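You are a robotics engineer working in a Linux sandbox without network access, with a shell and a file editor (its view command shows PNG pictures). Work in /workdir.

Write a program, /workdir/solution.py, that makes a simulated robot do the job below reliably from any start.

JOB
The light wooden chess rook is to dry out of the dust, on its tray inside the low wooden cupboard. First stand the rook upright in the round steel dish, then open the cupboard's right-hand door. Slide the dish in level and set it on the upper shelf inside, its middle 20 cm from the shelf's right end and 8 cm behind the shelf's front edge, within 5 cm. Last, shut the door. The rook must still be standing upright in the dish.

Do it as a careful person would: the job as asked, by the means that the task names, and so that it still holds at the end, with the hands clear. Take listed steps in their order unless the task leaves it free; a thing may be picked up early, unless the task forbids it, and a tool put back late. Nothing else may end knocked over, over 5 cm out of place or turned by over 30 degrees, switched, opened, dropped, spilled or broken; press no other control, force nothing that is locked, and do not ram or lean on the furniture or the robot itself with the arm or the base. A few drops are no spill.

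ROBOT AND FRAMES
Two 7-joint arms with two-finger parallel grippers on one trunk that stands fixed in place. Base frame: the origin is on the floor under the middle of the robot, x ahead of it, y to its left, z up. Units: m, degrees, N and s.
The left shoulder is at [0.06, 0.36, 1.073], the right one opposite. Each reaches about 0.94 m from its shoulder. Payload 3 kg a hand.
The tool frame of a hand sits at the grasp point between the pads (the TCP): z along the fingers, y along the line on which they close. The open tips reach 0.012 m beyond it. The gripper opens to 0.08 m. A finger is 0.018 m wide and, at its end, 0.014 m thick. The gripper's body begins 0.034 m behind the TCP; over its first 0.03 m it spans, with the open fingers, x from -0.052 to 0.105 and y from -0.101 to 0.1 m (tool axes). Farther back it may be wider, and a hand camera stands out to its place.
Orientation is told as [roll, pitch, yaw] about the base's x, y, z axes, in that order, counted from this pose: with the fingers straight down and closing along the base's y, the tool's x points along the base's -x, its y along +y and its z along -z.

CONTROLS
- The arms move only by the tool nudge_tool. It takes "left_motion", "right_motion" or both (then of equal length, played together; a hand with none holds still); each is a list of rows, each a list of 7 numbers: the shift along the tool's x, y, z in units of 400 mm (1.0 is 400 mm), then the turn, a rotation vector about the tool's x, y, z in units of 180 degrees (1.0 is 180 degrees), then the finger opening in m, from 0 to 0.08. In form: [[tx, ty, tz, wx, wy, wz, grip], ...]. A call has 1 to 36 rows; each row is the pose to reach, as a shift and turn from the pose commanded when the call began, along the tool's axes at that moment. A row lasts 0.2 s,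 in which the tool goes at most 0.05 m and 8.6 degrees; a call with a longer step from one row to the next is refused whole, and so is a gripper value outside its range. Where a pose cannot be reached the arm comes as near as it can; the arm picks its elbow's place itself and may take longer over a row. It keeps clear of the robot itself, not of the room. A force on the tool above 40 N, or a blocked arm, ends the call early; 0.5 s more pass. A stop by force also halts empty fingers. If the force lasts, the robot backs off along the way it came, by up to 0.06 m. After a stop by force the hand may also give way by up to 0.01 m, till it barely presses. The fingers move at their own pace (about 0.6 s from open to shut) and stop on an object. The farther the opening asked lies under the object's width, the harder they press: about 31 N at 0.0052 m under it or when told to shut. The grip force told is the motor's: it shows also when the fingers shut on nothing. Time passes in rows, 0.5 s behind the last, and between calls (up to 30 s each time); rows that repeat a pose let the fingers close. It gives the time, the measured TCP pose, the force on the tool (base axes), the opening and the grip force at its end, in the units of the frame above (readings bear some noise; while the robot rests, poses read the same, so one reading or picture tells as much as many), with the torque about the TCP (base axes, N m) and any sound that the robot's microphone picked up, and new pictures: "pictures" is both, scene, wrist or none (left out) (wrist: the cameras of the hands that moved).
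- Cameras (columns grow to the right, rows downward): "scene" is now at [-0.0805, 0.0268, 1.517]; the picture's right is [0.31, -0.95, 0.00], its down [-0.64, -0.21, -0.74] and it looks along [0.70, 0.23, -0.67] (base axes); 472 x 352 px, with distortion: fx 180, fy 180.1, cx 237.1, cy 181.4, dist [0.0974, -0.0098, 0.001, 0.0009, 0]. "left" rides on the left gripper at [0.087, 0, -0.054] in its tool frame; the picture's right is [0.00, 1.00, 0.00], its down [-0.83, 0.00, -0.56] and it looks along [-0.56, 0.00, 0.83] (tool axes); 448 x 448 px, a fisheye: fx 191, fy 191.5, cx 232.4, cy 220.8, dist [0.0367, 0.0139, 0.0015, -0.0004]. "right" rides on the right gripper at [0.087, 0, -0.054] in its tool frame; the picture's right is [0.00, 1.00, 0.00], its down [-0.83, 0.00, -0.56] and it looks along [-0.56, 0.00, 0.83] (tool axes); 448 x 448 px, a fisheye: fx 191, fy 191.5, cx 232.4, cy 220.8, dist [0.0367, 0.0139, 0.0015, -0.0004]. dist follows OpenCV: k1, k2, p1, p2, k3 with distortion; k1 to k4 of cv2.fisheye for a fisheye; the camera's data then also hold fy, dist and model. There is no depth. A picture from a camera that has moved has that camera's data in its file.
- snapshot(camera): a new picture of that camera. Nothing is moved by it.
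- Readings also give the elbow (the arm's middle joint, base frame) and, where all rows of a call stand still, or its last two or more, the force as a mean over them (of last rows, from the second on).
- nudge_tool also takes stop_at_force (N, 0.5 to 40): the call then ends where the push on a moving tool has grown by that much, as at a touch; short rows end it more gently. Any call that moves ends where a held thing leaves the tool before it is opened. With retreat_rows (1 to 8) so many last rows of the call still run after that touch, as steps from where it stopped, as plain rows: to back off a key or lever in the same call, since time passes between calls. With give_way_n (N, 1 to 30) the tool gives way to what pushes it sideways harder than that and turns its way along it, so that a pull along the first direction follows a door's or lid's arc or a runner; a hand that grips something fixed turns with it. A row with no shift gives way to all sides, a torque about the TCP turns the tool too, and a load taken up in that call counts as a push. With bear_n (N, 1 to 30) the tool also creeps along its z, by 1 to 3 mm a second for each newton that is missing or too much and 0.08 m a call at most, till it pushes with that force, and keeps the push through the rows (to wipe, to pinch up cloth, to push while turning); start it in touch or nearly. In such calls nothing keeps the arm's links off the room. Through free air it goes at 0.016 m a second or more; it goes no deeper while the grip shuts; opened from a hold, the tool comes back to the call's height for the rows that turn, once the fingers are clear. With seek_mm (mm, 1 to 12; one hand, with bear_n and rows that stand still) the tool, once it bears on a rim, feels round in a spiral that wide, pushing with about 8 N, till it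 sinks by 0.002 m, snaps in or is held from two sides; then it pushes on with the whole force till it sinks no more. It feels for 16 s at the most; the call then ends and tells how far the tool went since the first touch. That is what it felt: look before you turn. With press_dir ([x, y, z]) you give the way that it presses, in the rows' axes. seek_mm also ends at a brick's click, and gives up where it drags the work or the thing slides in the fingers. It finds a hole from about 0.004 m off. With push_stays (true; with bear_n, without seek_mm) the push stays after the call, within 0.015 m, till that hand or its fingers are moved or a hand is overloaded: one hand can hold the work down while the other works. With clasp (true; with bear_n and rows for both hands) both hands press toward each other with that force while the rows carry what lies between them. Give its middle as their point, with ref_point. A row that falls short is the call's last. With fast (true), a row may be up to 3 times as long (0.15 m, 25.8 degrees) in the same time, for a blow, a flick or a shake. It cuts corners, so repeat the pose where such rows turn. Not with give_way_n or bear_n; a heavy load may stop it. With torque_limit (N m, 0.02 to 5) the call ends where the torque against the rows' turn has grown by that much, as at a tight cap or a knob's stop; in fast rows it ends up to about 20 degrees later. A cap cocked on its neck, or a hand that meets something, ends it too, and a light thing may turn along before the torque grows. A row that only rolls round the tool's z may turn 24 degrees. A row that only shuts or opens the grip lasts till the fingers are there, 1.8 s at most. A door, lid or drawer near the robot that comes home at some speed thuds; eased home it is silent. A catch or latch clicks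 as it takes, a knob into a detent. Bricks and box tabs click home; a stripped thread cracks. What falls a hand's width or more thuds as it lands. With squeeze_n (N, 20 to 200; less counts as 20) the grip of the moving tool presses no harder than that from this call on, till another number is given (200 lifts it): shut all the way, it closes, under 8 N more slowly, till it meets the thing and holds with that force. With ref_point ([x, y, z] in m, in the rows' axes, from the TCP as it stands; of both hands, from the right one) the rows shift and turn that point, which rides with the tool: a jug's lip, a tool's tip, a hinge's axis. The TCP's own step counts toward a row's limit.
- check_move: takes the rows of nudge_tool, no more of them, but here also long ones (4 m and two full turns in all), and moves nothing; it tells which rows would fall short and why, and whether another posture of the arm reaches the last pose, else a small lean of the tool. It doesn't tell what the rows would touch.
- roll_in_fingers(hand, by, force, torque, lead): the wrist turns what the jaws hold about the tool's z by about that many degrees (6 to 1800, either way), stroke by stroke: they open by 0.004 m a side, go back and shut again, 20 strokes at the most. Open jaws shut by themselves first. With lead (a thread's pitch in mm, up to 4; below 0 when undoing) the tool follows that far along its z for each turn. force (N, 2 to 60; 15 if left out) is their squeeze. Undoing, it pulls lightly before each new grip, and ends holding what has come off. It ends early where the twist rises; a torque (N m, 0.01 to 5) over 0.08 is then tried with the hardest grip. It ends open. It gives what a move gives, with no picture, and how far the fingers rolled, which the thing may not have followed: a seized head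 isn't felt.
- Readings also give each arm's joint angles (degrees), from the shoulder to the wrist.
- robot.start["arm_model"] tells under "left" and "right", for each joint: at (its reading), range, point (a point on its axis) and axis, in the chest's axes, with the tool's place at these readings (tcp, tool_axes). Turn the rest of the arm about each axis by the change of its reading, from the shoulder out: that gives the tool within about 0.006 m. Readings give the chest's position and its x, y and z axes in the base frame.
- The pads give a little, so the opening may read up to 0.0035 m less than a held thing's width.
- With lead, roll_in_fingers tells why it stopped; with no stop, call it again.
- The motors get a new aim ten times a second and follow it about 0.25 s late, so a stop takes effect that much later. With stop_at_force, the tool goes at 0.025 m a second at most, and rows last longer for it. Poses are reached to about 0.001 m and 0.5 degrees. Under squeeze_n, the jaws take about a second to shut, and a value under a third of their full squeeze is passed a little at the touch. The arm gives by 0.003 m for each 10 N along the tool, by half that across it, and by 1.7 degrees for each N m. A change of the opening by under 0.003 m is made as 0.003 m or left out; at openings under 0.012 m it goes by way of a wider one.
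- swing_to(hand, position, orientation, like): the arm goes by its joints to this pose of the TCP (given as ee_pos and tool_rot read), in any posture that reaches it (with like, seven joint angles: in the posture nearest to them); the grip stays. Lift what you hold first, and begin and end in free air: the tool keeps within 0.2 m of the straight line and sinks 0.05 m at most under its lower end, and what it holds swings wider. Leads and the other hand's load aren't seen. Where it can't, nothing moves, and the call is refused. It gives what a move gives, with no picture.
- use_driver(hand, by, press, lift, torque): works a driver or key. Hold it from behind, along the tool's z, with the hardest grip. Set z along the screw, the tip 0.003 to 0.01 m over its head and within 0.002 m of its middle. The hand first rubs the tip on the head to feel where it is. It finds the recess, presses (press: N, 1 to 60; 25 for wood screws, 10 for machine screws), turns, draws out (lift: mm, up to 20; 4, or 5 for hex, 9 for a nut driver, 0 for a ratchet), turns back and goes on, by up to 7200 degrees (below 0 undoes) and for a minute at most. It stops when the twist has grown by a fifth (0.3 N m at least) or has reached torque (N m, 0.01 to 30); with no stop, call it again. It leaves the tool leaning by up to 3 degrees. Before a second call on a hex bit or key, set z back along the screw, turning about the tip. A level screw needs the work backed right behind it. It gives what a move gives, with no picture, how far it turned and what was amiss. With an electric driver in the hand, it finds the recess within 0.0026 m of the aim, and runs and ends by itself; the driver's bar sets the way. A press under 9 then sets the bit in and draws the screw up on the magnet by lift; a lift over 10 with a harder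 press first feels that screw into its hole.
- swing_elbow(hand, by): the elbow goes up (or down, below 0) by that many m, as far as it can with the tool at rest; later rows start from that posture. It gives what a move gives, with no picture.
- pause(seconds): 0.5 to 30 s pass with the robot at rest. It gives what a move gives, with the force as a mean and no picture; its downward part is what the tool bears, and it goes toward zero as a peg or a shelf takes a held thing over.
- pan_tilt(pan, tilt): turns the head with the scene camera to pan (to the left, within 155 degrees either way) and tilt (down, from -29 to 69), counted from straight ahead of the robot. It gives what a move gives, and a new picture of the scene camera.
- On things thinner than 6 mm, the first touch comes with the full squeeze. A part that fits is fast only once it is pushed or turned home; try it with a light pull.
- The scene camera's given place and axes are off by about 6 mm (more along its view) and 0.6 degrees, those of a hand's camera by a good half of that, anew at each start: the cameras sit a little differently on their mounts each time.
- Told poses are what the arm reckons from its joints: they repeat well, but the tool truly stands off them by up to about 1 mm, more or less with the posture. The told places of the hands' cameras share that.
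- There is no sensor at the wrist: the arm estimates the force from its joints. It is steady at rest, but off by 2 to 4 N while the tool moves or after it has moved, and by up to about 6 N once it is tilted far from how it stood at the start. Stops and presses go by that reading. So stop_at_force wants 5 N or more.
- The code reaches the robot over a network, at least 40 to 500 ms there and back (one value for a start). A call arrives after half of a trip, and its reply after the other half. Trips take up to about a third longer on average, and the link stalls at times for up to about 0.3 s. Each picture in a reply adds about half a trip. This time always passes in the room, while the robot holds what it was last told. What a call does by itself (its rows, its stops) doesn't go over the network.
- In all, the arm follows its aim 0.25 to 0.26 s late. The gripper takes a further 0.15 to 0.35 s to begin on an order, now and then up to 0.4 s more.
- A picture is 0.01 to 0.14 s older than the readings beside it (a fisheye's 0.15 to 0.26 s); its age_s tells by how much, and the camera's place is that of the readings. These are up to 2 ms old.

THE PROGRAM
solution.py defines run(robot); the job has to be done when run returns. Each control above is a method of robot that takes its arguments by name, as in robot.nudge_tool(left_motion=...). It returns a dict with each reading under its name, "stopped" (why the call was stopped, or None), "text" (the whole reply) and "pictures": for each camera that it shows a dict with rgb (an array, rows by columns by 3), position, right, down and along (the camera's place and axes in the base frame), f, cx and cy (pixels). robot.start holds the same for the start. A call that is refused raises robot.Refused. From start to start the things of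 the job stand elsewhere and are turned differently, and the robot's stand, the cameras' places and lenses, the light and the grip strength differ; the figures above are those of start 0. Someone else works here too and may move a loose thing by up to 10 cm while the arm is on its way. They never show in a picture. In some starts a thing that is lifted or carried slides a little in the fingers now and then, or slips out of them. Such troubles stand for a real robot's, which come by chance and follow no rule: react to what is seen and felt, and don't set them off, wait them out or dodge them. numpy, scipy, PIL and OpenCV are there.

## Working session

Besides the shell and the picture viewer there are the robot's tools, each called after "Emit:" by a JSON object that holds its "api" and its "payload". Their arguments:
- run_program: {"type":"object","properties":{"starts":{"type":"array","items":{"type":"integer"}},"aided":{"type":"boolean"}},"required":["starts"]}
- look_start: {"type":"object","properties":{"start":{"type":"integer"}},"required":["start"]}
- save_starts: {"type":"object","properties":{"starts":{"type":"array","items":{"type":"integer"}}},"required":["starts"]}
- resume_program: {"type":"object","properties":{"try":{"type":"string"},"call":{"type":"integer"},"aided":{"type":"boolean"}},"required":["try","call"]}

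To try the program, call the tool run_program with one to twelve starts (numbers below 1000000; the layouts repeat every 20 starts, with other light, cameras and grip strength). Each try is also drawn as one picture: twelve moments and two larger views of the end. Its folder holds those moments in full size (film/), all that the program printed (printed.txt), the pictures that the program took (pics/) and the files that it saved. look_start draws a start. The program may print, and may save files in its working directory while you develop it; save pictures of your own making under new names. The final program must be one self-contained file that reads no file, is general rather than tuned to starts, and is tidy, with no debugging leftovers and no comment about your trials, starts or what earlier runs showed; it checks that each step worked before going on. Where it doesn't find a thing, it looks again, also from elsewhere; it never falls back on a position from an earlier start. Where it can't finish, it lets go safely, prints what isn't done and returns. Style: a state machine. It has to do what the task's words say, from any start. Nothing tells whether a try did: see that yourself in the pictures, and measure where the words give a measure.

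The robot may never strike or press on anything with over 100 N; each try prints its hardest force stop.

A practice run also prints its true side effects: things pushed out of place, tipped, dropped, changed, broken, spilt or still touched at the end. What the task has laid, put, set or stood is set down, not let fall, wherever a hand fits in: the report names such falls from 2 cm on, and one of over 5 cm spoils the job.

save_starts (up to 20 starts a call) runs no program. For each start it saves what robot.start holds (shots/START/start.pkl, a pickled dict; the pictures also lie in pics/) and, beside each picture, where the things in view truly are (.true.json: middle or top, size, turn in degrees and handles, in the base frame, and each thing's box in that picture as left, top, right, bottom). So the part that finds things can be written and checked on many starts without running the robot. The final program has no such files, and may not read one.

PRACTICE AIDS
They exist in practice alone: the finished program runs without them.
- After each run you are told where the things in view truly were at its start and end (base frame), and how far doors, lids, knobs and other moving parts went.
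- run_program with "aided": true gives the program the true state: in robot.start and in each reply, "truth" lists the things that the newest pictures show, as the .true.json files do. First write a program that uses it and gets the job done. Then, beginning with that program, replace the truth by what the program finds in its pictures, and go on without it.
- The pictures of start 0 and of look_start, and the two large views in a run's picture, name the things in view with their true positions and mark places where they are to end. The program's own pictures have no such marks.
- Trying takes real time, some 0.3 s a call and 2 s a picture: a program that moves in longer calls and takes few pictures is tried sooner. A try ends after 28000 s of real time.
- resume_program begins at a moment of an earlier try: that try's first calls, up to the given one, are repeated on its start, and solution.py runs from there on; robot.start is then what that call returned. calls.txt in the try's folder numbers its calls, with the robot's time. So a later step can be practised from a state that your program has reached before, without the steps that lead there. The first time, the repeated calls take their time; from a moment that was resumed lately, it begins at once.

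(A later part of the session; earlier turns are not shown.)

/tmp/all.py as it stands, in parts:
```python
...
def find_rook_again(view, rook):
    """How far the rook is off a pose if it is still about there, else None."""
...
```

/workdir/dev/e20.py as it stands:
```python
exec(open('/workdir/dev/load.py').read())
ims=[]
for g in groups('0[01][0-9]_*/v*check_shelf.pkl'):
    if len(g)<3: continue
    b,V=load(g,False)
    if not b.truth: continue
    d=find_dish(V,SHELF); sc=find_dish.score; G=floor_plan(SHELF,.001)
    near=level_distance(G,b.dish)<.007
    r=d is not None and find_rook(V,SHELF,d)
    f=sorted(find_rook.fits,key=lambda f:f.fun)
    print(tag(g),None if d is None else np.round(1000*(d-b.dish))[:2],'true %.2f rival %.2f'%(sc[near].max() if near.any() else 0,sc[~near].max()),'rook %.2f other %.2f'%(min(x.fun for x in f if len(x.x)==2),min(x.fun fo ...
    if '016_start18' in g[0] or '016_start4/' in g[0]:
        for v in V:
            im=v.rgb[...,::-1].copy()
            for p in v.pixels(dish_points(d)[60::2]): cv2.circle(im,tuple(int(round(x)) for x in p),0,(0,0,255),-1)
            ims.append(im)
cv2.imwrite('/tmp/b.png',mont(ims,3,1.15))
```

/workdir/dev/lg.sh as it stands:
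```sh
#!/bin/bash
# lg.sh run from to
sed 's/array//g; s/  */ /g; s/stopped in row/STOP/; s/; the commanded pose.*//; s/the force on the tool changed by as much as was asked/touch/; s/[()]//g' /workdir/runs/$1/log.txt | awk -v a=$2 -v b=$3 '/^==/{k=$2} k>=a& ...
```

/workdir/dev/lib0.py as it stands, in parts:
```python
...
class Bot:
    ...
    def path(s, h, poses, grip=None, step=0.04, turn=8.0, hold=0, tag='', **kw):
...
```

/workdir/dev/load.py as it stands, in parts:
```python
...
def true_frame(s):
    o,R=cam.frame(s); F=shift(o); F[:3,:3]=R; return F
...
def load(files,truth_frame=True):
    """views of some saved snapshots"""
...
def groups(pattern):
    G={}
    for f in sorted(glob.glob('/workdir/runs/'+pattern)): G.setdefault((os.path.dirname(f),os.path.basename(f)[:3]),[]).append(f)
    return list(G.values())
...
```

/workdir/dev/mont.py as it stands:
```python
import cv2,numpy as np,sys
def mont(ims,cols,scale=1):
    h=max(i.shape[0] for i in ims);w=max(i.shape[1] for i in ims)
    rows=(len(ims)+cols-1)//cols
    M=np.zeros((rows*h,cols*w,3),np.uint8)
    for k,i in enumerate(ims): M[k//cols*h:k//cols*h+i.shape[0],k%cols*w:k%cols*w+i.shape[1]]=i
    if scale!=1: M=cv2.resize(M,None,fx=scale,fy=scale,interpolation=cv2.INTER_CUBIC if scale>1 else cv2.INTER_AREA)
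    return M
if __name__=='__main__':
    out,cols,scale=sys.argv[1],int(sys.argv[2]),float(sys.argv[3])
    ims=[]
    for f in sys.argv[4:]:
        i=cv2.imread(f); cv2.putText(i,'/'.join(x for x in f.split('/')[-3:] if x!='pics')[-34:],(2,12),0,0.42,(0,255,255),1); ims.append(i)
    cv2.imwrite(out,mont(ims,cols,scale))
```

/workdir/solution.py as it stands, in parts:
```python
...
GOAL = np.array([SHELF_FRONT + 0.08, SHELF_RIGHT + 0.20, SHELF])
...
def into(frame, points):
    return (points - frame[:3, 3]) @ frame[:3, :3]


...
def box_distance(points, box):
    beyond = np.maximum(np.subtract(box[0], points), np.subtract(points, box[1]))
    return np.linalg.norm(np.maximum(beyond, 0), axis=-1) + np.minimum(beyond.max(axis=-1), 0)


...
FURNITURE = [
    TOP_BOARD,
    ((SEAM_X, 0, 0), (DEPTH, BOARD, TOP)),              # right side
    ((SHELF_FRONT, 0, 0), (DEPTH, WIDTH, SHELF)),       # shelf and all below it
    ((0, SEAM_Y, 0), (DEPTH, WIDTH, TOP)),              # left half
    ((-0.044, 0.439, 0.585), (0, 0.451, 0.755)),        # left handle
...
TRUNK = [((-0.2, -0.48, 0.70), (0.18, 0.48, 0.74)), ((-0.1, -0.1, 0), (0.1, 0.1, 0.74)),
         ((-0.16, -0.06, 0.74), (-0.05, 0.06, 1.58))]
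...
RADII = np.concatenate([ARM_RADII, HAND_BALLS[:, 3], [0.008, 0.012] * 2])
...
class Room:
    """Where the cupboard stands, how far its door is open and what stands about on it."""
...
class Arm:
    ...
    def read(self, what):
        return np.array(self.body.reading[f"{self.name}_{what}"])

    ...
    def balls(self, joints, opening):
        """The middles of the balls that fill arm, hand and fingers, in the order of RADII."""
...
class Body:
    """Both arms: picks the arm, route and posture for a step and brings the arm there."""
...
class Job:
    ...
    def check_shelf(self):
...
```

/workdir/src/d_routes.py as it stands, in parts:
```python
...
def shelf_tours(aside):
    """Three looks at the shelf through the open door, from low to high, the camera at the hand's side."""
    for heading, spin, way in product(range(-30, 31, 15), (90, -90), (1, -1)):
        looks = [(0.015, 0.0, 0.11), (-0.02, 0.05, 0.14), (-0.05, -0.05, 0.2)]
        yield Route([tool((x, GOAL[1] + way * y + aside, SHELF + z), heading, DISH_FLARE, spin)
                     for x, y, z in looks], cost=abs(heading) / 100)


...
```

Emit:
{"api": "run_program", "payload": {"starts": [31,13,15,16,17,59], "aided": true}}

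```text
start 31: the program ran to its end; ended at 319 s after 152 calls; force stops 0; side effects: none; picture: runs/018_start31/film.png
truly, at the start (base frame, m): chess rook middle [0.472, 0.491, 0.828], turned 25.0 degrees; parts dish top [0.574, 0.434, 0.814], turned -37.0 degrees; right paint cupboard door middle [0.52, 0.274, 0.441], turned to 0.0 degrees (shut 0.0, open 108.0); steel parts dish middle [0.574, 0.434, 0.817], turned -37.0 degrees; motor lead plug middle [0.861, -0.022, 0.852], turned -45.0 degrees; lid middle [0.679, 0.283, 0.863], turned -30.0 degrees; spray bottle trigger middle [0.705, 0.544, 1.025], turned to -0.0 degrees (shut 0.0, open 20.0); white paint pot middle [0.679, 0.283, 0.833], turned -30.0 degrees; duster middle [0.373, 0.708, 0.803], its own corners [[0.148, 0.695, 0.803], [0.385, 0.483, 0.803], [0.597, 0.722, 0.804], [0.361, 0.932, 0.806]], 100% lying open; motor lead middle [0.782, -0.177, 0.811]; sanding block middle [0.636, 0.608, 0.815], turned 35.0 degrees; left outlet switch middle [0.916, -0.068, 0.844], turned to -12.0 degrees (shut -12.0, open 12.0); spray bottle middle [0.735, 0.523, 0.935], turned -35.0 degrees
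truly, at the end (base frame, m): right paint cupboard door middle [0.52, 0.274, 0.441], turned to -0.0 degrees (shut 0.0, open 108.0); duster middle [0.373, 0.708, 0.803], its own corners [[0.148, 0.695, 0.803], [0.385, 0.483, 0.803], [0.597, 0.722, 0.804], [0.361, 0.932, 0.806]], 100% lying open
truly, parts that move: right paint cupboard door turns from 0 (shut) to 108 (open) degrees: 0 at the start, 0 to 90.5 on the way, -0 at the end; spray bottle trigger turns from 0 (shut) to 20 (open) degrees: -0 at the start, -0 to -0 on the way, -0 at the end; left outlet switch turns from -12 (shut) to 12 (open) degrees: -12 at the start, -12 to -12 on the way, -12 at the end; left paint cupboard door turns from 0 (shut) to 108 (open) degrees: 0 at the start, 0 to 0 on the way, 0 at the end
The job is done.

start 13: the program ran to its end; ended at 304 s after 172 calls; force stops 0; side effects: none; picture: runs/018_start13/film.png
truly, at the start (base frame, m): chess rook middle [0.506, 0.333, 0.828], turned -87.0 degrees; parts dish top [0.633, 0.371, 0.814], turned -29.0 degrees; right paint cupboard door middle [0.591, 0.203, 0.441], turned to 0.0 degrees (shut 0.0, open 108.0); steel parts dish middle [0.633, 0.371, 0.817], turned -29.0 degrees; duster middle [0.444, 0.637, 0.803], its own corners [[0.218, 0.624, 0.803], [0.456, 0.412, 0.803], [0.668, 0.651, 0.804], [0.431, 0.861, 0.806]], 100% lying open; lid middle [0.75, 0.212, 0.863], turned -30.0 degrees; spray bottle trigger middle [0.776, 0.474, 1.025], turned to -0.0 degrees (shut 0.0, open 20.0); sanding block middle [0.707, 0.537, 0.815], turned 35.0 degrees; white paint pot middle [0.75, 0.212, 0.833], turned -30.0 degrees; motor lead plug middle [0.931, -0.093, 0.852], turned -45.0 degrees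; spray bottle middle [0.806, 0.453, 0.935], turned -35.0 degrees; motor lead middle [0.853, -0.247, 0.811]
truly, at the end (base frame, m): right paint cupboard door middle [0.591, 0.203, 0.441], turned to 0.0 degrees (shut 0.0, open 108.0); duster middle [0.444, 0.637, 0.803], its own corners [[0.218, 0.624, 0.803], [0.456, 0.412, 0.803], [0.668, 0.651, 0.804], [0.431, 0.861, 0.806]], 100% lying open
truly, parts that move: right paint cupboard door turns from 0 (shut) to 108 (open) degrees: 0 at the start, 0 to 90.2 on the way, 0 at the end; spray bottle trigger turns from 0 (shut) to 20 (open) degrees: -0 at the start, -0 to -0 on the way, -0 at the end; left paint cupboard door turns from 0 (shut) to 108 (open) degrees: 0 at the start, 0 to 0 on the way, 0 at the end; left outlet switch turns from -12 (shut) to 12 (open) degrees: -12 at the start, -12 to -12 on the way, -12 at the end
move_rook: the rook is no longer where it was
The job is done.

start 15: the program ran to its end; ended at 278 s after 154 calls; force stops 0; side effects: none; picture: runs/018_start15/film.png
truly, at the start (base frame, m): chess rook middle [0.499, 0.377, 0.828], turned 172.0 degrees; parts dish top [0.6, 0.311, 0.814], turned 28.0 degrees; right paint cupboard door middle [0.591, 0.203, 0.441], turned to 0.0 degrees (shut 0.0, open 108.0); steel parts dish middle [0.6, 0.311, 0.817], turned 28.0 degrees; lid middle [0.75, 0.212, 0.863], turned -30.0 degrees; duster middle [0.444, 0.637, 0.803], its own corners [[0.218, 0.624, 0.803], [0.456, 0.412, 0.803], [0.668, 0.651, 0.804], [0.431, 0.861, 0.806]], 100% lying open; white paint pot middle [0.75, 0.212, 0.833], turned -30.0 degrees; spray bottle trigger middle [0.776, 0.474, 1.025], turned to -0.0 degrees (shut 0.0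, open 20.0); motor lead plug middle [0.931, -0.093, 0.852], turned -45.0 degrees; motor lead middle [0.853, -0.247, 0.811]; sanding block middle [0.707, 0.537, 0.815], turned 35.0 degrees
truly, at the end (base frame, m): right paint cupboard door middle [0.591, 0.203, 0.441], turned to -0.0 degrees (shut 0.0, open 108.0); duster middle [0.444, 0.637, 0.803], its own corners [[0.218, 0.624, 0.803], [0.456, 0.412, 0.803], [0.668, 0.651, 0.804], [0.431, 0.861, 0.806]], 100% lying open
truly, parts that move: right paint cupboard door turns from 0 (shut) to 108 (open) degrees: 0 at the start, 0 to 90 on the way, -0 at the end; spray bottle trigger turns from 0 (shut) to 20 (open) degrees: -0 at the start, -0 to -0 on the way, -0 at the end; left paint cupboard door turns from 0 (shut) to 108 (open) degrees: 0 at the start, 0 to 0 on the way, 0 at the end; left outlet switch turns from -12 (shut) to 12 (open) degrees: -12 at the start, -12 to -12 on the way, -12 at the end
The job is done.

start 16: the program ran to its end; ended at 267 s after 152 calls; force stops 0; side effects: none; picture: runs/018_start16/film.png
truly, at the start (base frame, m): chess rook middle [0.537, 0.403, 0.828], turned 35.0 degrees; parts dish top [0.607, 0.331, 0.814], turned -45.0 degrees; right paint cupboard door middle [0.591, 0.203, 0.441], turned to 0.0 degrees (shut 0.0, open 108.0); steel parts dish middle [0.607, 0.331, 0.817], turned -45.0 degrees; lid middle [0.75, 0.212, 0.863], turned -30.0 degrees; white paint pot middle [0.75, 0.212, 0.833], turned -30.0 degrees; spray bottle trigger middle [0.776, 0.474, 1.025], turned to -0.0 degrees (shut 0.0, open 20.0); duster middle [0.444, 0.637, 0.803], its own corners [[0.218, 0.624, 0.803], [0.456, 0.412, 0.803], [0.668,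 0.651, 0.804], [0.431, 0.861, 0.806]], 100% lying open
truly, at the end (base frame, m): right paint cupboard door middle [0.591, 0.203, 0.441], turned to -0.0 degrees (shut 0.0, open 108.0); duster middle [0.444, 0.637, 0.803], its own corners [[0.218, 0.624, 0.803], [0.456, 0.412, 0.803], [0.668, 0.651, 0.804], [0.431, 0.861, 0.806]], 100% lying open
truly, parts that move: right paint cupboard door turns from 0 (shut) to 108 (open) degrees: 0 at the start, 0 to 90.3 on the way, -0 at the end; spray bottle trigger turns from 0 (shut) to 20 (open) degrees: -0 at the start, -0 to -0 on the way, -0 at the end; left paint cupboard door turns from 0 (shut) to 108 (open) degrees: 0 at the start, 0 to 0 on the way, 0 at the end; left outlet switch turns from -12 (shut) to 12 (open) degrees: -12 at the start, -12 to -12 on the way, -12 at the end
The job is done.

start 17: the program ran to its end; ended at 271 s after 145 calls; force stops 0; side effects: none; picture: runs/018_start17/film.png
truly, at the start (base frame, m): chess rook middle [0.614, 0.622, 0.828], turned 177.0 degrees; parts dish top [0.607, 0.472, 0.814], turned -45.0 degrees; right paint cupboard door middle [0.591, 0.345, 0.441], turned to 0.0 degrees (shut 0.0, open 108.0); steel parts dish middle [0.607, 0.472, 0.817], turned -45.0 degrees; motor lead plug middle [0.931, 0.049, 0.852], turned -45.0 degrees; motor lead middle [0.853, -0.106, 0.811]; lid middle [0.75, 0.354, 0.863], turned -30.0 degrees; white paint pot middle [0.75, 0.354, 0.833], turned -30.0 degrees; duster middle [0.444, 0.779, 0.803], its own corners [[0.218, 0.765, 0.803], [0.456, 0.554, 0.803], [0.668, 0.793, 0.804], [0.431, 1.003, 0.806]], 100% lying open; left outlet switch middle [0.987, 0.003, 0.844], turned to -12.0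 degrees (shut -12.0, open 12.0)
truly, at the end (base frame, m): right paint cupboard door middle [0.591, 0.345, 0.441], turned to -0.0 degrees (shut 0.0, open 108.0); duster middle [0.444, 0.779, 0.803], its own corners [[0.218, 0.765, 0.803], [0.456, 0.554, 0.803], [0.668, 0.793, 0.804], [0.431, 1.003, 0.806]], 100% lying open
truly, parts that move: right paint cupboard door turns from 0 (shut) to 108 (open) degrees: 0 at the start, 0 to 90.3 on the way, -0 at the end; left outlet switch turns from -12 (shut) to 12 (open) degrees: -12 at the start, -12 to -12 on the way, -12 at the end; spray bottle trigger turns from 0 (shut) to 20 (open) degrees: -0 at the start, -0 to -0 on the way, -0 at the end; left paint cupboard door turns from 0 (shut) to 108 (open) degrees: 0 at the start, 0 to 0 on the way, 0 at the end
The job is done.

start 59: the program ran to its end; ended at 329 s after 172 calls; force stops 0; side effects: none; picture: runs/018_start59/film.png
truly, at the start (base frame, m): chess rook middle [0.668, -0.022, 0.828], turned -127.0 degrees; parts dish top [0.756, -0.126, 0.814], turned 5.0 degrees; right paint cupboard door middle [0.612, -0.224, 0.441], turned to 0.0 degrees (shut 0.0, open 108.0); steel parts dish middle [0.756, -0.126, 0.817], turned 5.0 degrees; top paint cupboard shelf top [0.82, -0.025, 0.449], turned -90.0 degrees; motor lead plug middle [0.643, -0.674, 0.852], turned -90.0 degrees; lid middle [0.73, -0.33, 0.863], turned -75.0 degrees; motor lead middle [0.478, -0.728, 0.811]; white paint pot middle [0.73, -0.33, 0.833], turned -75.0 degrees; spray bottle trigger middle [0.934, -0.164, 1.025], turned to -0.0 degrees (shut 0.0, open 20.0); left outlet switch middle [0.65, -0.746, 0.844], turned to -12.0 degrees (shut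 -12.0, open 12.0); duster middle [0.815, 0.187, 0.803], its own corners [[0.646, 0.337, 0.803], [0.664, 0.019, 0.803], [0.983, 0.038, 0.804], [0.964, 0.354, 0.806]], 100% lying open
truly, at the end (base frame, m): chess rook middle [0.718, -0.201, 0.491], turned -103.0 degrees; right paint cupboard door middle [0.612, -0.224, 0.441], turned to -0.0 degrees (shut 0.0, open 108.0); steel parts dish middle [0.72, -0.205, 0.466], turned 36.0 degrees; top paint cupboard shelf top [0.82, -0.025, 0.449], turned -90.0 degrees; motor lead middle [0.478, -0.728, 0.811]
truly, parts that move: right paint cupboard door turns from 0 (shut) to 108 (open) degrees: 0 at the start, 0 to 90.2 on the way, -0 at the end; spray bottle trigger turns from 0 (shut) to 20 (open) degrees: -0 at the start, -0 to -0 on the way, -0 at the end; left outlet switch turns from -12 (shut) to 12 (open) degrees: -12 at the start, -12 to -12 on the way, -12 at the end; second left parts cabinet drawer slides from 0 (shut) to 125 (open) mm: 0 at the start, 0 to 0 on the way, 0 at the end; left paint cupboard door turns from 0 (shut) to 108 (open) degrees: 0 at the start, 0 to 0 on the way, 0 at the end; third left parts cabinet drawer slides from 0 (shut) to 125 (open) mm: 0 at the start, 0 to 0 on the way, 0 at the end
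move_rook: the rook is no longer where it was
The job is done.
```

```bash
cd /workdir && cat > dev/sumry.py <<'EOF'
exec(open('/workdir/dev/load.py').read())
import re
names=['top','rside','shelf','lhalf','lhandle','wall','lwall','bench','bframe','b1','b2','t0','t1','t2']
for run in sorted(glob.glob('/workdir/runs/%s_start*'%sys.argv[1])):
    s=int(run.split('start')[-1]); L=open(run+'/log.txt').read().split('\n')
    class R: start=pickle.load(open(run+'/start.pkl','rb'))
    b=Body(R); b.room=Room(true_frame(s)); worst={}; states=[]; fmax=0
    for l in L:
        if l.startswith('=='): st=l.split()[2]; states.append(st[:4]+st[-1])
        if 'TROUBLE' in l: states[-1]+='!'
        m=re.match(r'\s+(nudge|swing) (\w) .* F \[(.*?)\] w (\S+) .* q \[(.*?)\]',l)
        if m:
            arm=b.arms[m[2]=='r']; q=np.array(m[5].split(),float); B=arm.balls(q[None],float(m[4]))[0]; ins=into(b.room.frame,B)
            fmax=max(fmax,np.linalg.norm(eval(m[3])))
            G=np.array([box_distance(ins,x) for x in FURNITURE]+[box_distance(B,x) for x in TRUNK])-RADII
            G=G[:,4:-4]; i,j=np.unravel_index(G.argmin(),G.shape)
            if G.min()<worst.get(st,(9,))[0]: worst[st]=(round(float(G.min()),3),names[i],int(j+4))
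    g=groups(os.path.basename(run)+'/v*check_shelf.pkl'); end=''
    if g:
        bb,V=load(g[-1][-1:],False)
        if bb.truth: end='dish off %s rook off %s tilt %s'%(np.round(1000*(bb.dish-GOAL)),np.round(1000*(bb.rookc-bb.dish))[:2],bb.tilt)
    print(s,' '.join(states)); print('    ',end,'Fmax %.0f'%fmax,sorted([(v,k) for k,v in worst.items()])[:2], 'LEANT' if any('leant' in l for l in L) else '', [l.split('heard: ')[1][:12] for l in L if 'heard' in l])
EOF
python3 dev/sumry.py 018; python3 dev/e20.py | grep 018_ | cut -c1-90
cat src/*.py dev/wrap.py dev/topple.py > solution.py; echo "_TIPS=3; _WHOLE=False" >> solution.py
```

```text
13 locae survy movek! survy movek survy openr openr survy stowh checf shutr shutr checr retie
     dish off [0. 1. 0.] rook off [5. 4.] tilt 0 Fmax 12 [((0.012, 'top', 19), 'check_shelf'), ((0.016, 'top', 18), 'open_door')]  ["click']"]
15 locae survy movek survy openr openr survy stowh checf shutr shutr checr retie
     dish off [2. 3. 0.] rook off [ 3. -3.] tilt 0 Fmax 11 [((0.011, 'top', 19), 'check_shelf'), ((0.024, 'top', 28), 'shut_door')]  ["click']"]
16 locae survy movek survy openr openr survy stowh checf shutr shutr checr retie
     dish off [ 1. -1.  0.] rook off [ 5. -1.] tilt 0 Fmax 10 [((0.015, 'top', 18), 'open_door'), ((0.016, 'top', 19), 'check_shelf')]  ["click']"]
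17 locae survy movek survy openr openr survy stowh checf shutr shutr checr retie
     dish off [ 2. -2.  0.] rook off [ 4. -4.] tilt 0 Fmax 12 [((0.012, 'top', 19), 'check_shelf'), ((0.014, 'top', 18), 'shut_door')]  ["click']"]
31 locae survy movek survy openr openr survy stowh checf shutr shutr checr retie
     dish off [ 0. -3.  0.] rook off [ 2. -4.] tilt 0 Fmax 20 [((0.007, 'top', 19), 'check_shelf'), ((0.019, 'top', 18), 'open_door')]  ["click']"]
59 locae survy movek! survy movek survy openr openr survy stowh checf shutr shutr checr retie
     dish off [ 2. -1.  0.] rook off [-2.  4.] tilt 0 Fmax 17 [((0.017, 'top', 28), 'shut_door'), ((0.018, 'top', 17), 'stow_dish')]  ["click']"]
018_s13/v11_29_check_shelf [ 2. -0.] true 0.59 rival 0.49 rook -0.84 other -0.79 [[0.0, 0.
018_s15/v09_22_check_shelf [ 0. -1.] true 0.59 rival 0.46 rook -0.86 other -0.70 [[-0.0, 0
018_s16/v09_22_check_shelf [0. 1.] true 0.60 rival 0.49 rook -0.83 other -0.75 [[-0.0, 0.3
018_s17/v09_22_check_shelf [-1.  2.] true 0.52 rival 0.38 rook -0.84 other -0.79 [[-0.02, 
018_s31/v09_22_check_shelf [-0.  2.] true 0.53 rival 0.40 rook -0.86 other -0.81 [[-0.02, 
018_s59/v11_29_check_shelf [-3.  2.] true 0.51 rival 0.38 rook -0.84 other -0.76 [[-0.05, 
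```

Emit:
{"api": "run_program", "payload": {"starts": [20,23,79,34], "aided": true}}

```text
start 20: the program ran to its end; ended at 454 s after 286 calls; force stops 0; side effects: none; picture: runs/019_start20/film.png
truly, at the start (base frame, m): chess rook middle [0.563, 0.606, 0.828], turned 65.0 degrees; parts dish top [0.628, 0.496, 0.814], turned -12.0 degrees; right paint cupboard door middle [0.591, 0.345, 0.441], turned to 0.0 degrees (shut 0.0, open 108.0); steel parts dish middle [0.628, 0.496, 0.817], turned -12.0 degrees; duster middle [0.444, 0.779, 0.803], its own corners [[0.218, 0.766, 0.803], [0.455, 0.554, 0.803], [0.668, 0.793, 0.804], [0.431, 1.003, 0.806]], 100% lying open
truly, at the end (base frame, m): chess rook middle [0.635, 0.501, 0.842], turned 0.0 degrees; parts dish top [0.628, 0.496, 0.814], turned -11.0 degrees; right paint cupboard door middle [0.591, 0.345, 0.441], turned to 0.0 degrees (shut 0.0, open 108.0); steel parts dish middle [0.628, 0.496, 0.817], turned -11.0 degrees; lid middle [0.749, 0.354, 0.863], turned -30.0 degrees; white paint pot middle [0.749, 0.354, 0.833], turned -30.0 degrees; spray bottle trigger middle [0.776, 0.615, 1.025], turned to -0.0 degrees (shut 0.0, open 20.0); spray bottle middle [0.806, 0.594, 0.935], turned -35.0 degrees; water bottle middle [0.898, 0.488, 0.906], turned -45.0 degrees; sanding block middle [0.707, 0.679, 0.815], turned 35.0 degrees
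truly, parts that move: right paint cupboard door turns from 0 (shut) to 108 (open) degrees: 0 at the start, 0 to 0 on the way, 0 at the end; spray bottle trigger turns from 0 (shut) to 20 (open) degrees: -0 at the start, -0 to -0 on the way, -0 at the end; left paint cupboard door turns from 0 (shut) to 108 (open) degrees: 0 at the start, 0 to 0 on the way, 0 at the end
Not done: set the dish on the shelf.

start 23: the program ran to its end; ended at 850 s after 559 calls; force stops 0; side effects: rook tipped; picture: runs/019_start23/film.png
truly, at the start (base frame, m): chess rook middle [0.47, 0.429, 0.828], turned -52.0 degrees; parts dish top [0.547, 0.356, 0.814], turned -37.0 degrees; right paint cupboard door middle [0.52, 0.203, 0.441], turned to 0.0 degrees (shut 0.0, open 108.0); steel parts dish middle [0.547, 0.356, 0.817], turned -37.0 degrees; lid middle [0.679, 0.212, 0.863], turned -30.0 degrees; spray bottle trigger middle [0.705, 0.474, 1.025], turned to -0.0 degrees (shut 0.0, open 20.0); white paint pot middle [0.679, 0.212, 0.833], turned -30.0 degrees; duster middle [0.373, 0.637, 0.803], its own corners [[0.148, 0.624, 0.803], [0.385, 0.412, 0.803], [0.597, 0.651, 0.804], [0.361, 0.861, 0.806]], 100% lying open; motor lead plug middle [0.861, -0.093, 0.852], turned -45.0 degrees; sanding block middle [0.636, 0.537, 0.815], turned 35.0 degrees; spray bottle middle [0.735, 0.453, 0.935], turned -35.0 degrees; lid middle [0.827, 0.346, 1.01], turned -45.0 degrees; water bottle middle [0.827, 0.346, 0.906], turned -45.0 degrees; left outlet switch middle [0.916, -0.139, 0.844], turned to -12.0 degrees (shut -12.0, open 12.0); motor lead middle [0.782, -0.247, 0.811]
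truly, at the end (base frame, m): chess rook middle [0.507, 0.485, 0.814], turned 170.0 degrees; parts dish top [0.546, 0.356, 0.814], turned -36.0 degrees; right paint cupboard door middle [0.52, 0.203, 0.441], turned to 0.0 degrees (shut 0.0, open 108.0); steel parts dish middle [0.546, 0.356, 0.817], turned -36.0 degrees; sanding block middle [0.636, 0.537, 0.815], turned 35.0 degrees; spray bottle trigger middle [0.705, 0.474, 1.025], turned to -0.0 degrees (shut 0.0, open 20.0); spray bottle middle [0.735, 0.453, 0.935], turned -35.0 degrees; duster middle [0.373, 0.638, 0.803], its own corners [[0.148, 0.624, 0.803], [0.388, 0.413, 0.803], [0.597, 0.651, 0.804], [0.361, 0.861, 0.806]], 100% lying open; lid middle [0.679, 0.212, 0.863], turned -30.0 degrees; white paint pot middle [0.679, 0.212, 0.833], turned -30.0 degrees; water bottle middle [0.827, 0.346, 0.906], turned -45.0 degrees; lid middle [0.827, 0.346, 1.01], turned -45.0 degrees
truly, parts that move: right paint cupboard door turns from 0 (shut) to 108 (open) degrees: 0 at the start, 0 to 0 on the way, 0 at the end; spray bottle trigger turns from 0 (shut) to 20 (open) degrees: -0 at the start, -0 to -0 on the way, -0 at the end; left outlet switch turns from -12 (shut) to 12 (open) degrees: -12 at the start, -12 to -12 on the way, -12 at the end
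right_rook: the fingers met something on their way
right_rook: stopped in row 8 (left hand): the held thing left the tool; the commanded pose is now the measured one
right_rook: stopped in row 2 (left hand): the held thing left the tool; the commanded pose is now the measured one
right_rook: the rook is no longer where it was
right_rook: the rook is no longer where it was
search: the rook is not in sight
Not done: stand the rook in the dish; set the dish on the shelf.

start 79: the program ran to its end; ended at 1139 s after 598 calls; force stops 0; side effects: none; picture: runs/019_start79/film.png
truly, at the start (base frame, m): chess rook middle [0.668, -0.022, 0.828], turned -127.0 degrees; parts dish top [0.756, -0.126, 0.814], turned 5.0 degrees; right paint cupboard door middle [0.612, -0.224, 0.441], turned to 0.0 degrees (shut 0.0, open 108.0); steel parts dish middle [0.756, -0.126, 0.817], turned 5.0 degrees; top paint cupboard shelf top [0.82, -0.025, 0.449], turned -90.0 degrees; lid middle [0.73, -0.33, 0.863], turned -75.0 degrees; white paint pot middle [0.73, -0.33, 0.833], turned -75.0 degrees; motor lead plug middle [0.643, -0.674, 0.852], turned -90.0 degrees; motor lead middle [0.478, -0.728, 0.811]
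truly, at the end (base frame, m): chess rook middle [0.765, -0.124, 0.842], turned -45.0 degrees; parts dish top [0.757, -0.126, 0.814], turned 2.0 degrees; right paint cupboard door middle [0.612, -0.224, 0.441], turned to 0.0 degrees (shut 0.0, open 108.0); steel parts dish middle [0.757, -0.126, 0.817], turned 2.0 degrees; top paint cupboard shelf top [0.82, -0.025, 0.449], turned -90.0 degrees; duster middle [0.815, 0.185, 0.803], its own corners [[0.644, 0.333, 0.803], [0.665, 0.015, 0.803], [0.983, 0.037, 0.804], [0.963, 0.354, 0.806]], 100% lying open; sanding block middle [0.93, -0.07, 0.815], turned -10.0 degrees; spray bottle trigger middle [0.934, -0.164, 1.025], turned to -0.0 degrees (shut 0.0, open 20.0); spray bottle middle [0.94, -0.2, 0.935], turned -80.0 degrees; lid middle [0.73, -0.33, 0.863], turned -75.0 degrees; white paint pot middle [0.73, -0.33, 0.833], turned -75.0 degrees
truly, parts that move: right paint cupboard door turns from 0 (shut) to 108 (open) degrees: 0 at the start, 0 to 0 on the way, 0 at the end; spray bottle trigger turns from 0 (shut) to 20 (open) degrees: -0 at the start, -0 to -0 on the way, -0 at the end; left paint cupboard door turns from 0 (shut) to 108 (open) degrees: 0 at the start, 0 to 0 on the way, 0 at the end
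right_rook: the fingers met something on their way
right_rook: the fingers met something on their way
right_rook: stopped in row 2 (right hand): the held thing left the tool; the commanded pose is now the measured one
survey: stopped in row 4 (right hand): the held thing left the tool; the commanded pose is now the measured one
right_rook: stopped in row 10 (right hand): the held thing left the tool; the commanded pose is now the measured one
Not done: set the dish on the shelf.

start 34: the program ran to its end; ended at 370 s after 230 calls; force stops 0; side effects: none; picture: runs/019_start34/film.png
truly, at the start (base frame, m): chess rook middle [0.65, 0.739, 0.828], turned -41.0 degrees; parts dish top [0.706, 0.636, 0.814], turned 130.0 degrees; right paint cupboard door middle [0.662, 0.486, 0.441], turned to 0.0 degrees (shut 0.0, open 108.0); steel parts dish middle [0.706, 0.636, 0.817], turned 130.0 degrees
truly, at the end (base frame, m): chess rook middle [0.704, 0.639, 0.842], turned 146.0 degrees; parts dish top [0.706, 0.636, 0.814], turned 129.0 degrees; right paint cupboard door middle [0.662, 0.486, 0.441], turned to 0.0 degrees (shut 0.0, open 108.0); steel parts dish middle [0.706, 0.636, 0.817], turned 129.0 degrees; lid middle [0.82, 0.495, 0.863], turned -30.0 degrees; white paint pot middle [0.82, 0.495, 0.833], turned -30.0 degrees; lid middle [0.968, 0.63, 1.01], turned -45.0 degrees; water bottle middle [0.968, 0.63, 0.906], turned -45.0 degrees; spray bottle middle [0.877, 0.736, 0.935], turned -35.0 degrees; motor lead plug middle [1.002, 0.191, 0.852], turned -45.0 degrees; sanding block middle [0.777, 0.821, 0.815], turned 35.0 degrees
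truly, parts that move: right paint cupboard door turns from 0 (shut) to 108 (open) degrees: 0 at the start, 0 to 0 on the way, 0 at the end; spray bottle trigger turns from 0 (shut) to 20 (open) degrees: -0 at the start, -0 to -0 on the way, -0 at the end
survey: the rook is no longer where it was
survey: stopped in row 6 (left hand): the held thing left the tool; the commanded pose is now the measured one
Not done: set the dish on the shelf.
```

```bash
cd /workdir && sed -i 's/(-0.02, 0.05, 0.14), (-0.05, -0.05, 0.2)\]/(-0.025, 0.05, 0.14), (-0.07, -0.05, 0.195)]/' src/d_routes.py && grep -n "looks = \[(0.015" src/d_routes.py; dev/lg.sh 019_start23 0 99 | grep "^==\|TROUBLE\|TOPPLE\|cpu" | awk '/^==/{printf "\n%s",$0; next}{printf " |%s",$0}' | sed "s/dish \[[^]]*\] //; s/door 0.0 //; s/plan //; s/cpu //" | cut -c1-230
```

```text
35:        looks = [(0.015, 0.0, 0.11), (-0.025, 0.05, 0.14), (-0.07, -0.05, 0.195)]

== 1 locate | 0.6 dish None rook False None
== 2 survey | TOPPLE True [0.1414 0.2792 0.814 ] 89.14314401055354 | 4.7 rook False 'left', 0.59, False
== 3 survey | 4.3 rook [0.1332, 0.28 , 0.8295], [ 0.0829, 0.9947, -0.061 ] 'left', 1.84, False
== 4 search | 3.0 rook [0.1341, 0.2819, 0.8295], [ 0.081 , 0.9948, -0.061 ] 'left', 1.51, False
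== 5 right_rook | TROUBLE the fingers met something on their way | 1.0 rook [0.1341, 0.2819, 0.8295], [ 0.081 , 0.9948, -0.061 ] 'left', 2.17, False
== 6 survey | 5.6 rook [0.1327, 0.2802, 0.8295], [ 0.0785, 0.995 , -0.061 ] 'left', 1.84, False
== 7 search | 3.1 rook [0.1341, 0.2812, 0.8295], [ 0.0816, 0.9948, -0.061 ] 'left', 2.0, False
== 8 right_rook | TROUBLE STOP 8 left hand: the held thing left the tool | 1.0 rook [0.1341, 0.2812, 0.8295], [ 0.0816, 0.9948, -0.061 ] 'left', 2.19, False
== 9 survey | TOPPLE True [0.143 0.2902 0.814 ] 98.87760139356807 | 4.8 rook False 'left', 0.59, False
== 10 survey | 4.3 rook [0.1381, 0.2957, 0.8282], [-0.2178, 0.8961, 0.3867] 'left', 1.8, False
== 11 search | 3.2 rook [0.1383, 0.2956, 0.8277], [-0.1744, 0.9256, 0.3359] 'left', 1.58, False
== 12 right_rook | 1.0 rook [0.1383, 0.2956, 0.8277], [-0.1744, 0.9256, 0.3359] 'left', 1.07, False
== 13 survey | 3.7 rook [0.2332, 0.3878, 0.8155], [-0.9364, 0.3455, -0.061 ] 'left', 1.97, False
== 14 search | 2.3 rook [0.2352, 0.3898, 0.8155], [-0.9343, 0.3511, -0.061 ] 'left', 1.51, False
== 15 right_rook | TROUBLE STOP 2 left hand: the held thing left the tool | 0.6 rook [0.2352, 0.3898, 0.8155], [-0.9343, 0.3511, -0.061 ] 'left', 0.13, False
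== 16 survey | 3.7 rook [0.2312, 0.3832, 0.8155], [-0.929, 0.365, -0.061] 'left', 1.73, False
== 17 search | 2.1 rook [0.2315, 0.3847, 0.8155], [-0.9335, 0.3534, -0.061 ] 'left', 1.47, False
== 18 right_rook | TROUBLE the rook is no longer where it was | 0.7 rook [0.2315, 0.3847, 0.8155], [-0.9335, 0.3534, -0.061 ] 'left', 1.45, False
== 19 survey | 3.7 rook [0.2281, 0.3842, 0.8155], [-0.9311, 0.3595, -0.061 ] 'left', 1.97, False
== 20 search | 2.2 rook [0.2305, 0.3871, 0.8155], [-0.9313, 0.359 , -0.061 ] 'left', 1.4, False
== 21 right_rook | TROUBLE the rook is no longer where it was | 0.4 rook [0.2305, 0.3871, 0.8155], [-0.9313, 0.359 , -0.061 ] 'left', 1.77, False
== 22 survey | 3.7 rook [0.2306, 0.3839, 0.8155], [-0.929 , 0.3651, -0.061 ] 'left', 1.7, False
== 23 search | 2.3 rook [0.2312, 0.3858, 0.8155], [-0.9331, 0.3544, -0.061 ] 'left', 1.48, False
== 24 right_rook | 0.7 rook [0.2312, 0.3858, 0.8155], [-0.9331, 0.3544, -0.061 ] 'left', 0.07, False
== 25 survey | 3.9 rook False 'left', 1.74, False
== 26 search | TROUBLE the rook is not in sight | 2.1 rook False 'left', 1.55, False
== 27 search | 2.0 rook [0.2692, 0.3552, 0.8155], [-0.9934, 0.0973, -0.061 ] 'left', 1.76, False
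== 28 right_rook | 0.8 rook [0.2692, 0.3552, 0.8155], [-0.9934, 0.0973, -0.061 ] 'left', 0.12, False
== 29 survey | 3.8 rook [0.2455, 0.4189, 0.8155], [-0.9361, -0.3463, -0.061 ] 'left', 1.9, False
== 30 search | 2.3 rook [0.2464, 0.4214, 0.8155], [-0.9343, -0.3513, -0.061 ] 'left', 1.4, False
== 31 right_rook | 1.0 rook [0.2464, 0.4214, 0.8155], [-0.9343, -0.3513, -0.061 ] 'left', 1.98, False
== 32 survey | 3.6 rook [0.252 , 0.3949, 0.8155], [-0.9295, 0.3638, -0.061 ] 'left', 1.69, False
== 33 search | 2.1 rook [0.2538, 0.3982, 0.8155], [-0.9338, 0.3524, -0.061 ] 'left', 1.49, False
== 34 right_rook | 0.7 rook [0.2538, 0.3982, 0.8155], [-0.9338, 0.3524, -0.061 ] 'left', 0.09, False
== 35 survey | 3.9 rook [0.2449, 0.4084, 0.8155], [-0.9375, 0.3427, -0.061 ] 'left', 1.68, False
== 36 search | 2.2 rook [0.2464, 0.4104, 0.8155], [-0.9382, 0.3407, -0.061 ] 'left', 1.42, False
== 37 right_rook | 0.8 rook [0.2464, 0.4104, 0.8155], [-0.9382, 0.3407, -0.061 ] 'left', 0.1, False
== 38 survey | 3.7 rook [0.2365, 0.4168, 0.8155], [-0.9379, -0.3414, -0.061 ] 'left', 1.73, False
== 39 search | 2.1 rook [0.2367, 0.4191, 0.8155], [-0.9381, -0.341 , -0.061 ] 'left', 1.43, False
== 40 right_rook | 0.9 rook [0.2367, 0.4191, 0.8155], [-0.9381, -0.341 , -0.061 ] 'left', 0.09, False
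== 41 survey | 3.8 rook [0.2246, 0.4175, 0.8155], [-0.938 , -0.3412, -0.061 ] 'left', 1.74, False
== 42 search | 2.3 rook [0.2262, 0.4195, 0.8155], [-0.9359, -0.347 , -0.061 ] 'left', 1.44, False
== 43 right_rook | 0.8 rook [0.2262, 0.4195, 0.8155], [-0.9359, -0.347 , -0.061 ] 'left', 0.1, False
== 44 survey | 3.7 rook [0.2256, 0.4274, 0.8155], [-0.9364, -0.3455, -0.061 ] 'left', 1.88, False
== 45 search | 2.3 rook [0.2253, 0.4292, 0.8155], [-0.9332, -0.3541, -0.061 ] 'left', 1.41, False
== 46 right_rook | 0.9 rook [0.2253, 0.4292, 0.8155], [-0.9332, -0.3541, -0.061 ] 'left', 0.08, False
== 47 survey | 3.6 rook [0.2249, 0.4185, 0.8155], [-0.9376, -0.3424, -0.061 ] 'left', 1.75, False
== 48 search | 2.0 rook [0.2261, 0.4203, 0.8155], [-0.9361, -0.3465, -0.061 ] 'left', 1.44, False
```

```bash
cd /workdir && dev/lg.sh 019_start23 5 5 | cut -c1-150; dev/lg.sh 019_start23 12 13 | grep -v "^ swing" | cut -c1-150 | head -22; dev/lg.sh 019_start23 18 18 | cut -c1-150; dev/lg.sh 019_start23 31 32 | cut -c1-150 | head -24
cat > dev/e21.py <<'EOF'
exec(open('/workdir/dev/load.py').read())
ims=[]
for k in (14,18,21,26,33,48):
    g=groups('019_start23/v%02d*'%k)[0]
    b,V=load(g,False); v=V[len(V)//2]; im=v.rgb[...,::-1].copy(); cv2.putText(im,str(k),(5,20),0,.7,(0,255,255),2); ims.append(im)
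    print(k,b.rookc,b.tilt)
    if k in (18,21): print(find_rook_again(v,v.d['rook']),find_rook_again.best.x,find_rook_again.best.fun)
cv2.imwrite('/tmp/b.png',mont(ims,3,1.15))
EOF
python3 dev/e21.py
```

```text
== 5 right_rook
 swing l 0 t 76.7 [0.1728 0.3525 0.9351] F [2.2, 0.1, 0.0] w 0.0796 0.0 q [-107 21 94 146 -25 30 -27] 
 swing l 0 t 78.2 [0.1404 0.3552 0.8857] F [1.1, 0.1, -0.1] w 0.0796 0.1 q [-104 44 78 151 -54 21 -30] 
 nudge l 2 t 80.7 [0.1403 0.3553 0.8854] F [1.0, 0.6, 0.2] w 0.041 0.0 q [-104 44 78 151 -54 21 -30] 
 nudge l 2 t 81.7 [0.1403 0.3553 0.8854] F [0.7, 0.4, -0.1] w 0.041 0.1 q [-104 44 78 151 -54 21 -30] 
 snap 17 [[0.1358, 0.3069, 0.828 ], 93, [0.1358, 0.2885, 0.817 ], 0] 0.0
 nudge l 2 t 82.7 [0.1379 0.341 0.8679] F [0.3, 0.9, 0.8] w 0.041 0.1 q [-96 43 72 150 -57 17 -27] 
 nudge l 11 t 84.9 [0.1369 0.3311 0.8485] F [1.9, 1.3, -0.5] w 0.041 0.1 q [-89 42 65 148 -59 14 -24] STOP 8 left hand: touch
 TROUBLE the fingers met something on their way
 cpu 1.0 dish [0.138 0.289 0.8 ] rook [0.1341, 0.2819, 0.8295], [ 0.081 , 0.9948, -0.061 ] door 0.0 plan 'left', 2.17, False
 nudge l 2 t 85.8 [0.1368 0.3311 0.8485] F [1.7, 1.0, -0.7] w 0.041 0.0 q [-89 42 65 148 -59 14 -24] 
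 nudge l 4 t 87.2 [0.1387 0.349 0.885 ] F [0.3, -0.5, -0.6] w 0.041 0.1 q [-102 43 77 151 -54 20 -30] 
== 12 right_rook
 nudge l 2 t 223.2 [0.1335 0.3218 0.897 ] F [0.7, 0.1, 0.0] w 0.0295 0.0 q [-86 26 81 142 -40 41 -8] 
 nudge l 2 t 224.2 [0.1335 0.3218 0.897 ] F [0.6, 0.0, 0.1] w 0.0295 0.0 q [-86 26 81 142 -40 41 -8] 
 snap 44 [[0.1336, 0.3203, 0.838 ], 69, [0.1351, 0.2892, 0.817 ], 0] 0.0
 nudge l 2 t 225.2 [0.1333 0.3203 0.877 ] F [2.9, 0.8, 0.9] w 0.0295 0.0 q [-80 26 74 142 -43 38 -6] 
 nudge l 10 t 227.8 [0.1347 0.321 0.8378] F [2.6, -0.9, 2.2] w 0.0295 0.1 q [-70 30 62 141 -50 35 -2] 
 nudge l 2 t 229.5 [0.1342 0.3214 0.8371] F [1.1, -0.4, -0.2] w 0.0175 18.2 q [-71 30 62 141 -50 35 -2] 
 nudge l 3 t 230.7 [0.1339 0.3219 0.8793] F [1.9, 0.0, -1.6] w 0.0175 17.8 q [-81 26 75 142 -42 39 -7] 
 nudge l 12 t 233.9 [0.2106 0.4003 0.8796] F [1.4, 1.0, 0.0] w 0.0175 18.0 q [-60 10 35 146 -76 6 72] 
 nudge l 15 t 237.5 [0.2101 0.3995 0.8218] F [1.2, -0.5, -0.8] w 0.0175 18.1 q [ -58 23 32 139 -102 10 94] 
 nudge l 19 t 240.2 [0.2095 0.4 0.8152] F [0.6, -0.5, -1.3] w 0.0175 17.9 q [ -58 24 32 139 -105 11 97] STOP 11 left hand: touch
 nudge l 2 t 241.6 [0.2095 0.4 0.8152] F [1.2, -0.5, -1.4] w 0.0304 0.0 q [ -58 24 32 139 -105 11 97] 
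 nudge l 5 t 243.1 [0.1885 0.4077 0.8686] F [2.2, -0.1, 0.4] w 0.0304 0.1 q [-59 10 33 148 -87 4 84] 
 cpu 1.0 dish [0.136 0.291 0.8 ] rook [0.1383, 0.2956, 0.8277], [-0.1744, 0.9256, 0.3359] door 0.0 plan 'left', 1.07, False
== 13 survey
 nudge l 2 t 249.5 [0.0402 0.3822 0.9919] F [1.3, -0.5, 1.5] w 0.0797 0.1 q [-14 -35 17 166 18 39 -22] 
 nudge l 2 t 250.5 [0.0402 0.3822 0.9919] F [1.4, -0.6, 1.7] w 0.0797 0.1 q [-14 -35 17 166 18 39 -22] 
 snap 45 [[0.2079, 0.3974, 0.814 ], 93, [0.1351, 0.2892, 0.817 ], 0] 0.0
 nudge l 2 t 251.5 [0.0601 0.4183 0.9877] F [1.7, 1.4, 0.9] w 0.0797 0.0 q [-16 -36 12 168 16 39 -28] 
 snap 46 [[0.2079, 0.3974, 0.814 ], 93, [0.1351, 0.2892, 0.817 ], 0] 0.0
 nudge l 11 t 254.4 [-0.0324 0.2824 0.9933] F [0.8, 0.1, 0.0] w 0.0797 0.0 q [-29 -40 58 158 22 40 53] 
 snap 47 [[0.2079, 0.3974, 0.814 ], 93, [0.1351, 0.2892, 0.817 ], 0] 0.0
== 18 right_rook
 swing l 0 t 325.7 [0.2278 0.4251 0.9125] F [0.8, 0.4, 1.3] w 0.0799 0.0 q [-49 2 31 145 -49 27 29] 
 swing l 0 t 327.2 [0.1998 0.4241 0.8712] F [1.4, 2.4, 0.0] w 0.0799 0.0 q [-69 9 48 148 -76 20 62] 
 swing l 0 t 328.8 [0.1631 0.4111 0.8717] F [2.0, 2.3, -0.5] w 0.0799 0.0 q [ -95 16 70 151 -106 12 98] 
 nudge l 2 t 331.3 [0.1629 0.4106 0.8716] F [1.8, 2.5, -0.4] w 0.0403 0.1 q [ -94 15 69 151 -104 12 97] 
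 nudge l 2 t 332.2 [0.163 0.4105 0.8716] F [1.9, 2.4, -0.6] w 0.0403 0.0 q [ -94 15 69 151 -104 12 97] 
 snap 64 [[0.2051, 0.3932, 0.814 ], 93, [0.1351, 0.2892, 0.817 ], 0] 0.0
 TROUBLE the rook is no longer where it was
 cpu 0.7 dish [0.136 0.291 0.8 ] rook [0.2315, 0.3847, 0.8155], [-0.9335, 0.3534, -0.061 ] door 0.0 plan 'left', 1.45, False
== 31 right_rook
 swing l 0 t 527.5 [0.2571 0.4325 0.9415] F [0.9, 0.5, -0.3] w 0.0799 0.1 q [ -6 2 -15 140 2 31 67] 
 swing l 0 t 528.7 [0.2201 0.4115 0.8771] F [1.5, 1.3, 2.1] w 0.0799 0.1 q [ -5 9 -12 141 4 30 46] 
 nudge l 2 t 531.7 [0.2201 0.4114 0.8778] F [2.0, 0.5, 2.2] w 0.0299 0.0 q [ -5 9 -12 141 4 30 46] 
 nudge l 2 t 532.6 [0.2201 0.4114 0.8777] F [1.8, 0.6, 2.1] w 0.0299 0.1 q [ -5 9 -12 141 4 30 46] 
 snap 107 [[0.2199, 0.408 , 0.814 ], 93, [0.1351, 0.2892, 0.817 ], 0] 0.0
 nudge l 2 t 533.7 [0.22 0.4132 0.8578] F [0.8, -0.3, 2.0] w 0.0299 0.0 q [ -9 12 -8 141 3 28 46] 
 nudge l 11 t 536.5 [0.2206 0.4129 0.8177] F [2.3, -2.3, 1.8] w 0.0299 0.0 q [-10 18 -7 140 6 22 44] 
 nudge l 2 t 538.2 [0.2206 0.4128 0.8178] F [2.3, -2.3, 1.7] w 0.0184 19.0 q [-10 18 -7 140 6 22 44] 
 nudge l 2 t 539.1 [0.2206 0.4127 0.8454] F [3.0, -0.2, 0.8] w 0.0184 18.4 q [ -9 14 -8 141 4 26 45] 
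 nudge l 8 t 541.9 [0.2298 0.4103 0.8443] F [1.5, 0.4, 0.5] w 0.0169 18.0 q [-15 14 -2 139 1 26 7] 
 nudge l 5 t 543.4 [0.2302 0.4098 0.8261] F [0.0, 0.1, 0.6] w 0.0169 17.6 q [-15 17 -2 139 1 24 6] 
 nudge l 19 t 546.5 [0.2307 0.4099 0.8179] F [0.9, 1.1, 1.2] w 0.0169 18.0 q [-16 19 -1 139 2 22 5] STOP 13 left hand: touch
 nudge l 2 t 547.8 [0.2306 0.4098 0.8178] F [1.1, 0.9, 1.3] w 0.0299 0.0 q [-16 19 -1 139 2 22 5] 
 nudge l 5 t 549.4 [0.2296 0.4096 0.8781] F [1.7, 1.4, 0.8] w 0.0299 0.0 q [-15 10 -2 139 0 32 7] 
 cpu 1.0 dish [0.136 0.292 0.8 ] rook [0.2464, 0.4214, 0.8155], [-0.9343, -0.3513, -0.061 ] door 0.0 plan 'left', 1.98, False
== 32 survey
 swing l 0 t 551.5 [0.036 0.3857 0.992 ] F [1.7, 1.1, 0.7] w 0.0299 0.0 q [-11 -35 13 166 18 40 -39] 
 nudge l 2 t 553.1 [0.036 0.3857 0.9916] F [0.9, 0.8, 0.8] w 0.0799 0.0 q [-11 -35 13 166 18 40 -38] 
 nudge l 2 t 554.0 [0.036 0.3857 0.9917] F [1.0, 1.2, 0.9] w 0.0799 0.1 q [-11 -35 13 166 18 40 -38] 
 snap 108 [[0.2298, 0.4038, 0.814 ], 93, [0.1351, 0.2892, 0.817 ], 0] 0.0
 nudge l 2 t 555.1 [0.064 0.4144 0.9882] F [-0.5, -1.8, 1.3] w 0.0799 0.1 q [-14 -33 8 166 16 40 -44] 
 snap 109 [[0.2298, 0.4038, 0.814 ], 93, [0.1351, 0.2892, 0.817 ], 0] 0.0
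 nudge l 14 t 558.5 [-0.0315 0.2819 0.9928] F [1.5, -0.2, 0.5] w 0.0799 0.1 q [-30 -40 59 158 23 40 52] 
14 [0.208 0.397 0.814] 93
18 [0.205 0.393 0.814] 93
None [ 0.001 -0.   ] -0.518038610062775
21 [0.205 0.393 0.814] 93
None [ 0.002 -0.001] -0.5100962040577675
26 [0.242 0.355 0.814] 93
33 [0.23  0.404 0.814] 93
48 [0.199 0.408 0.814] 93
```

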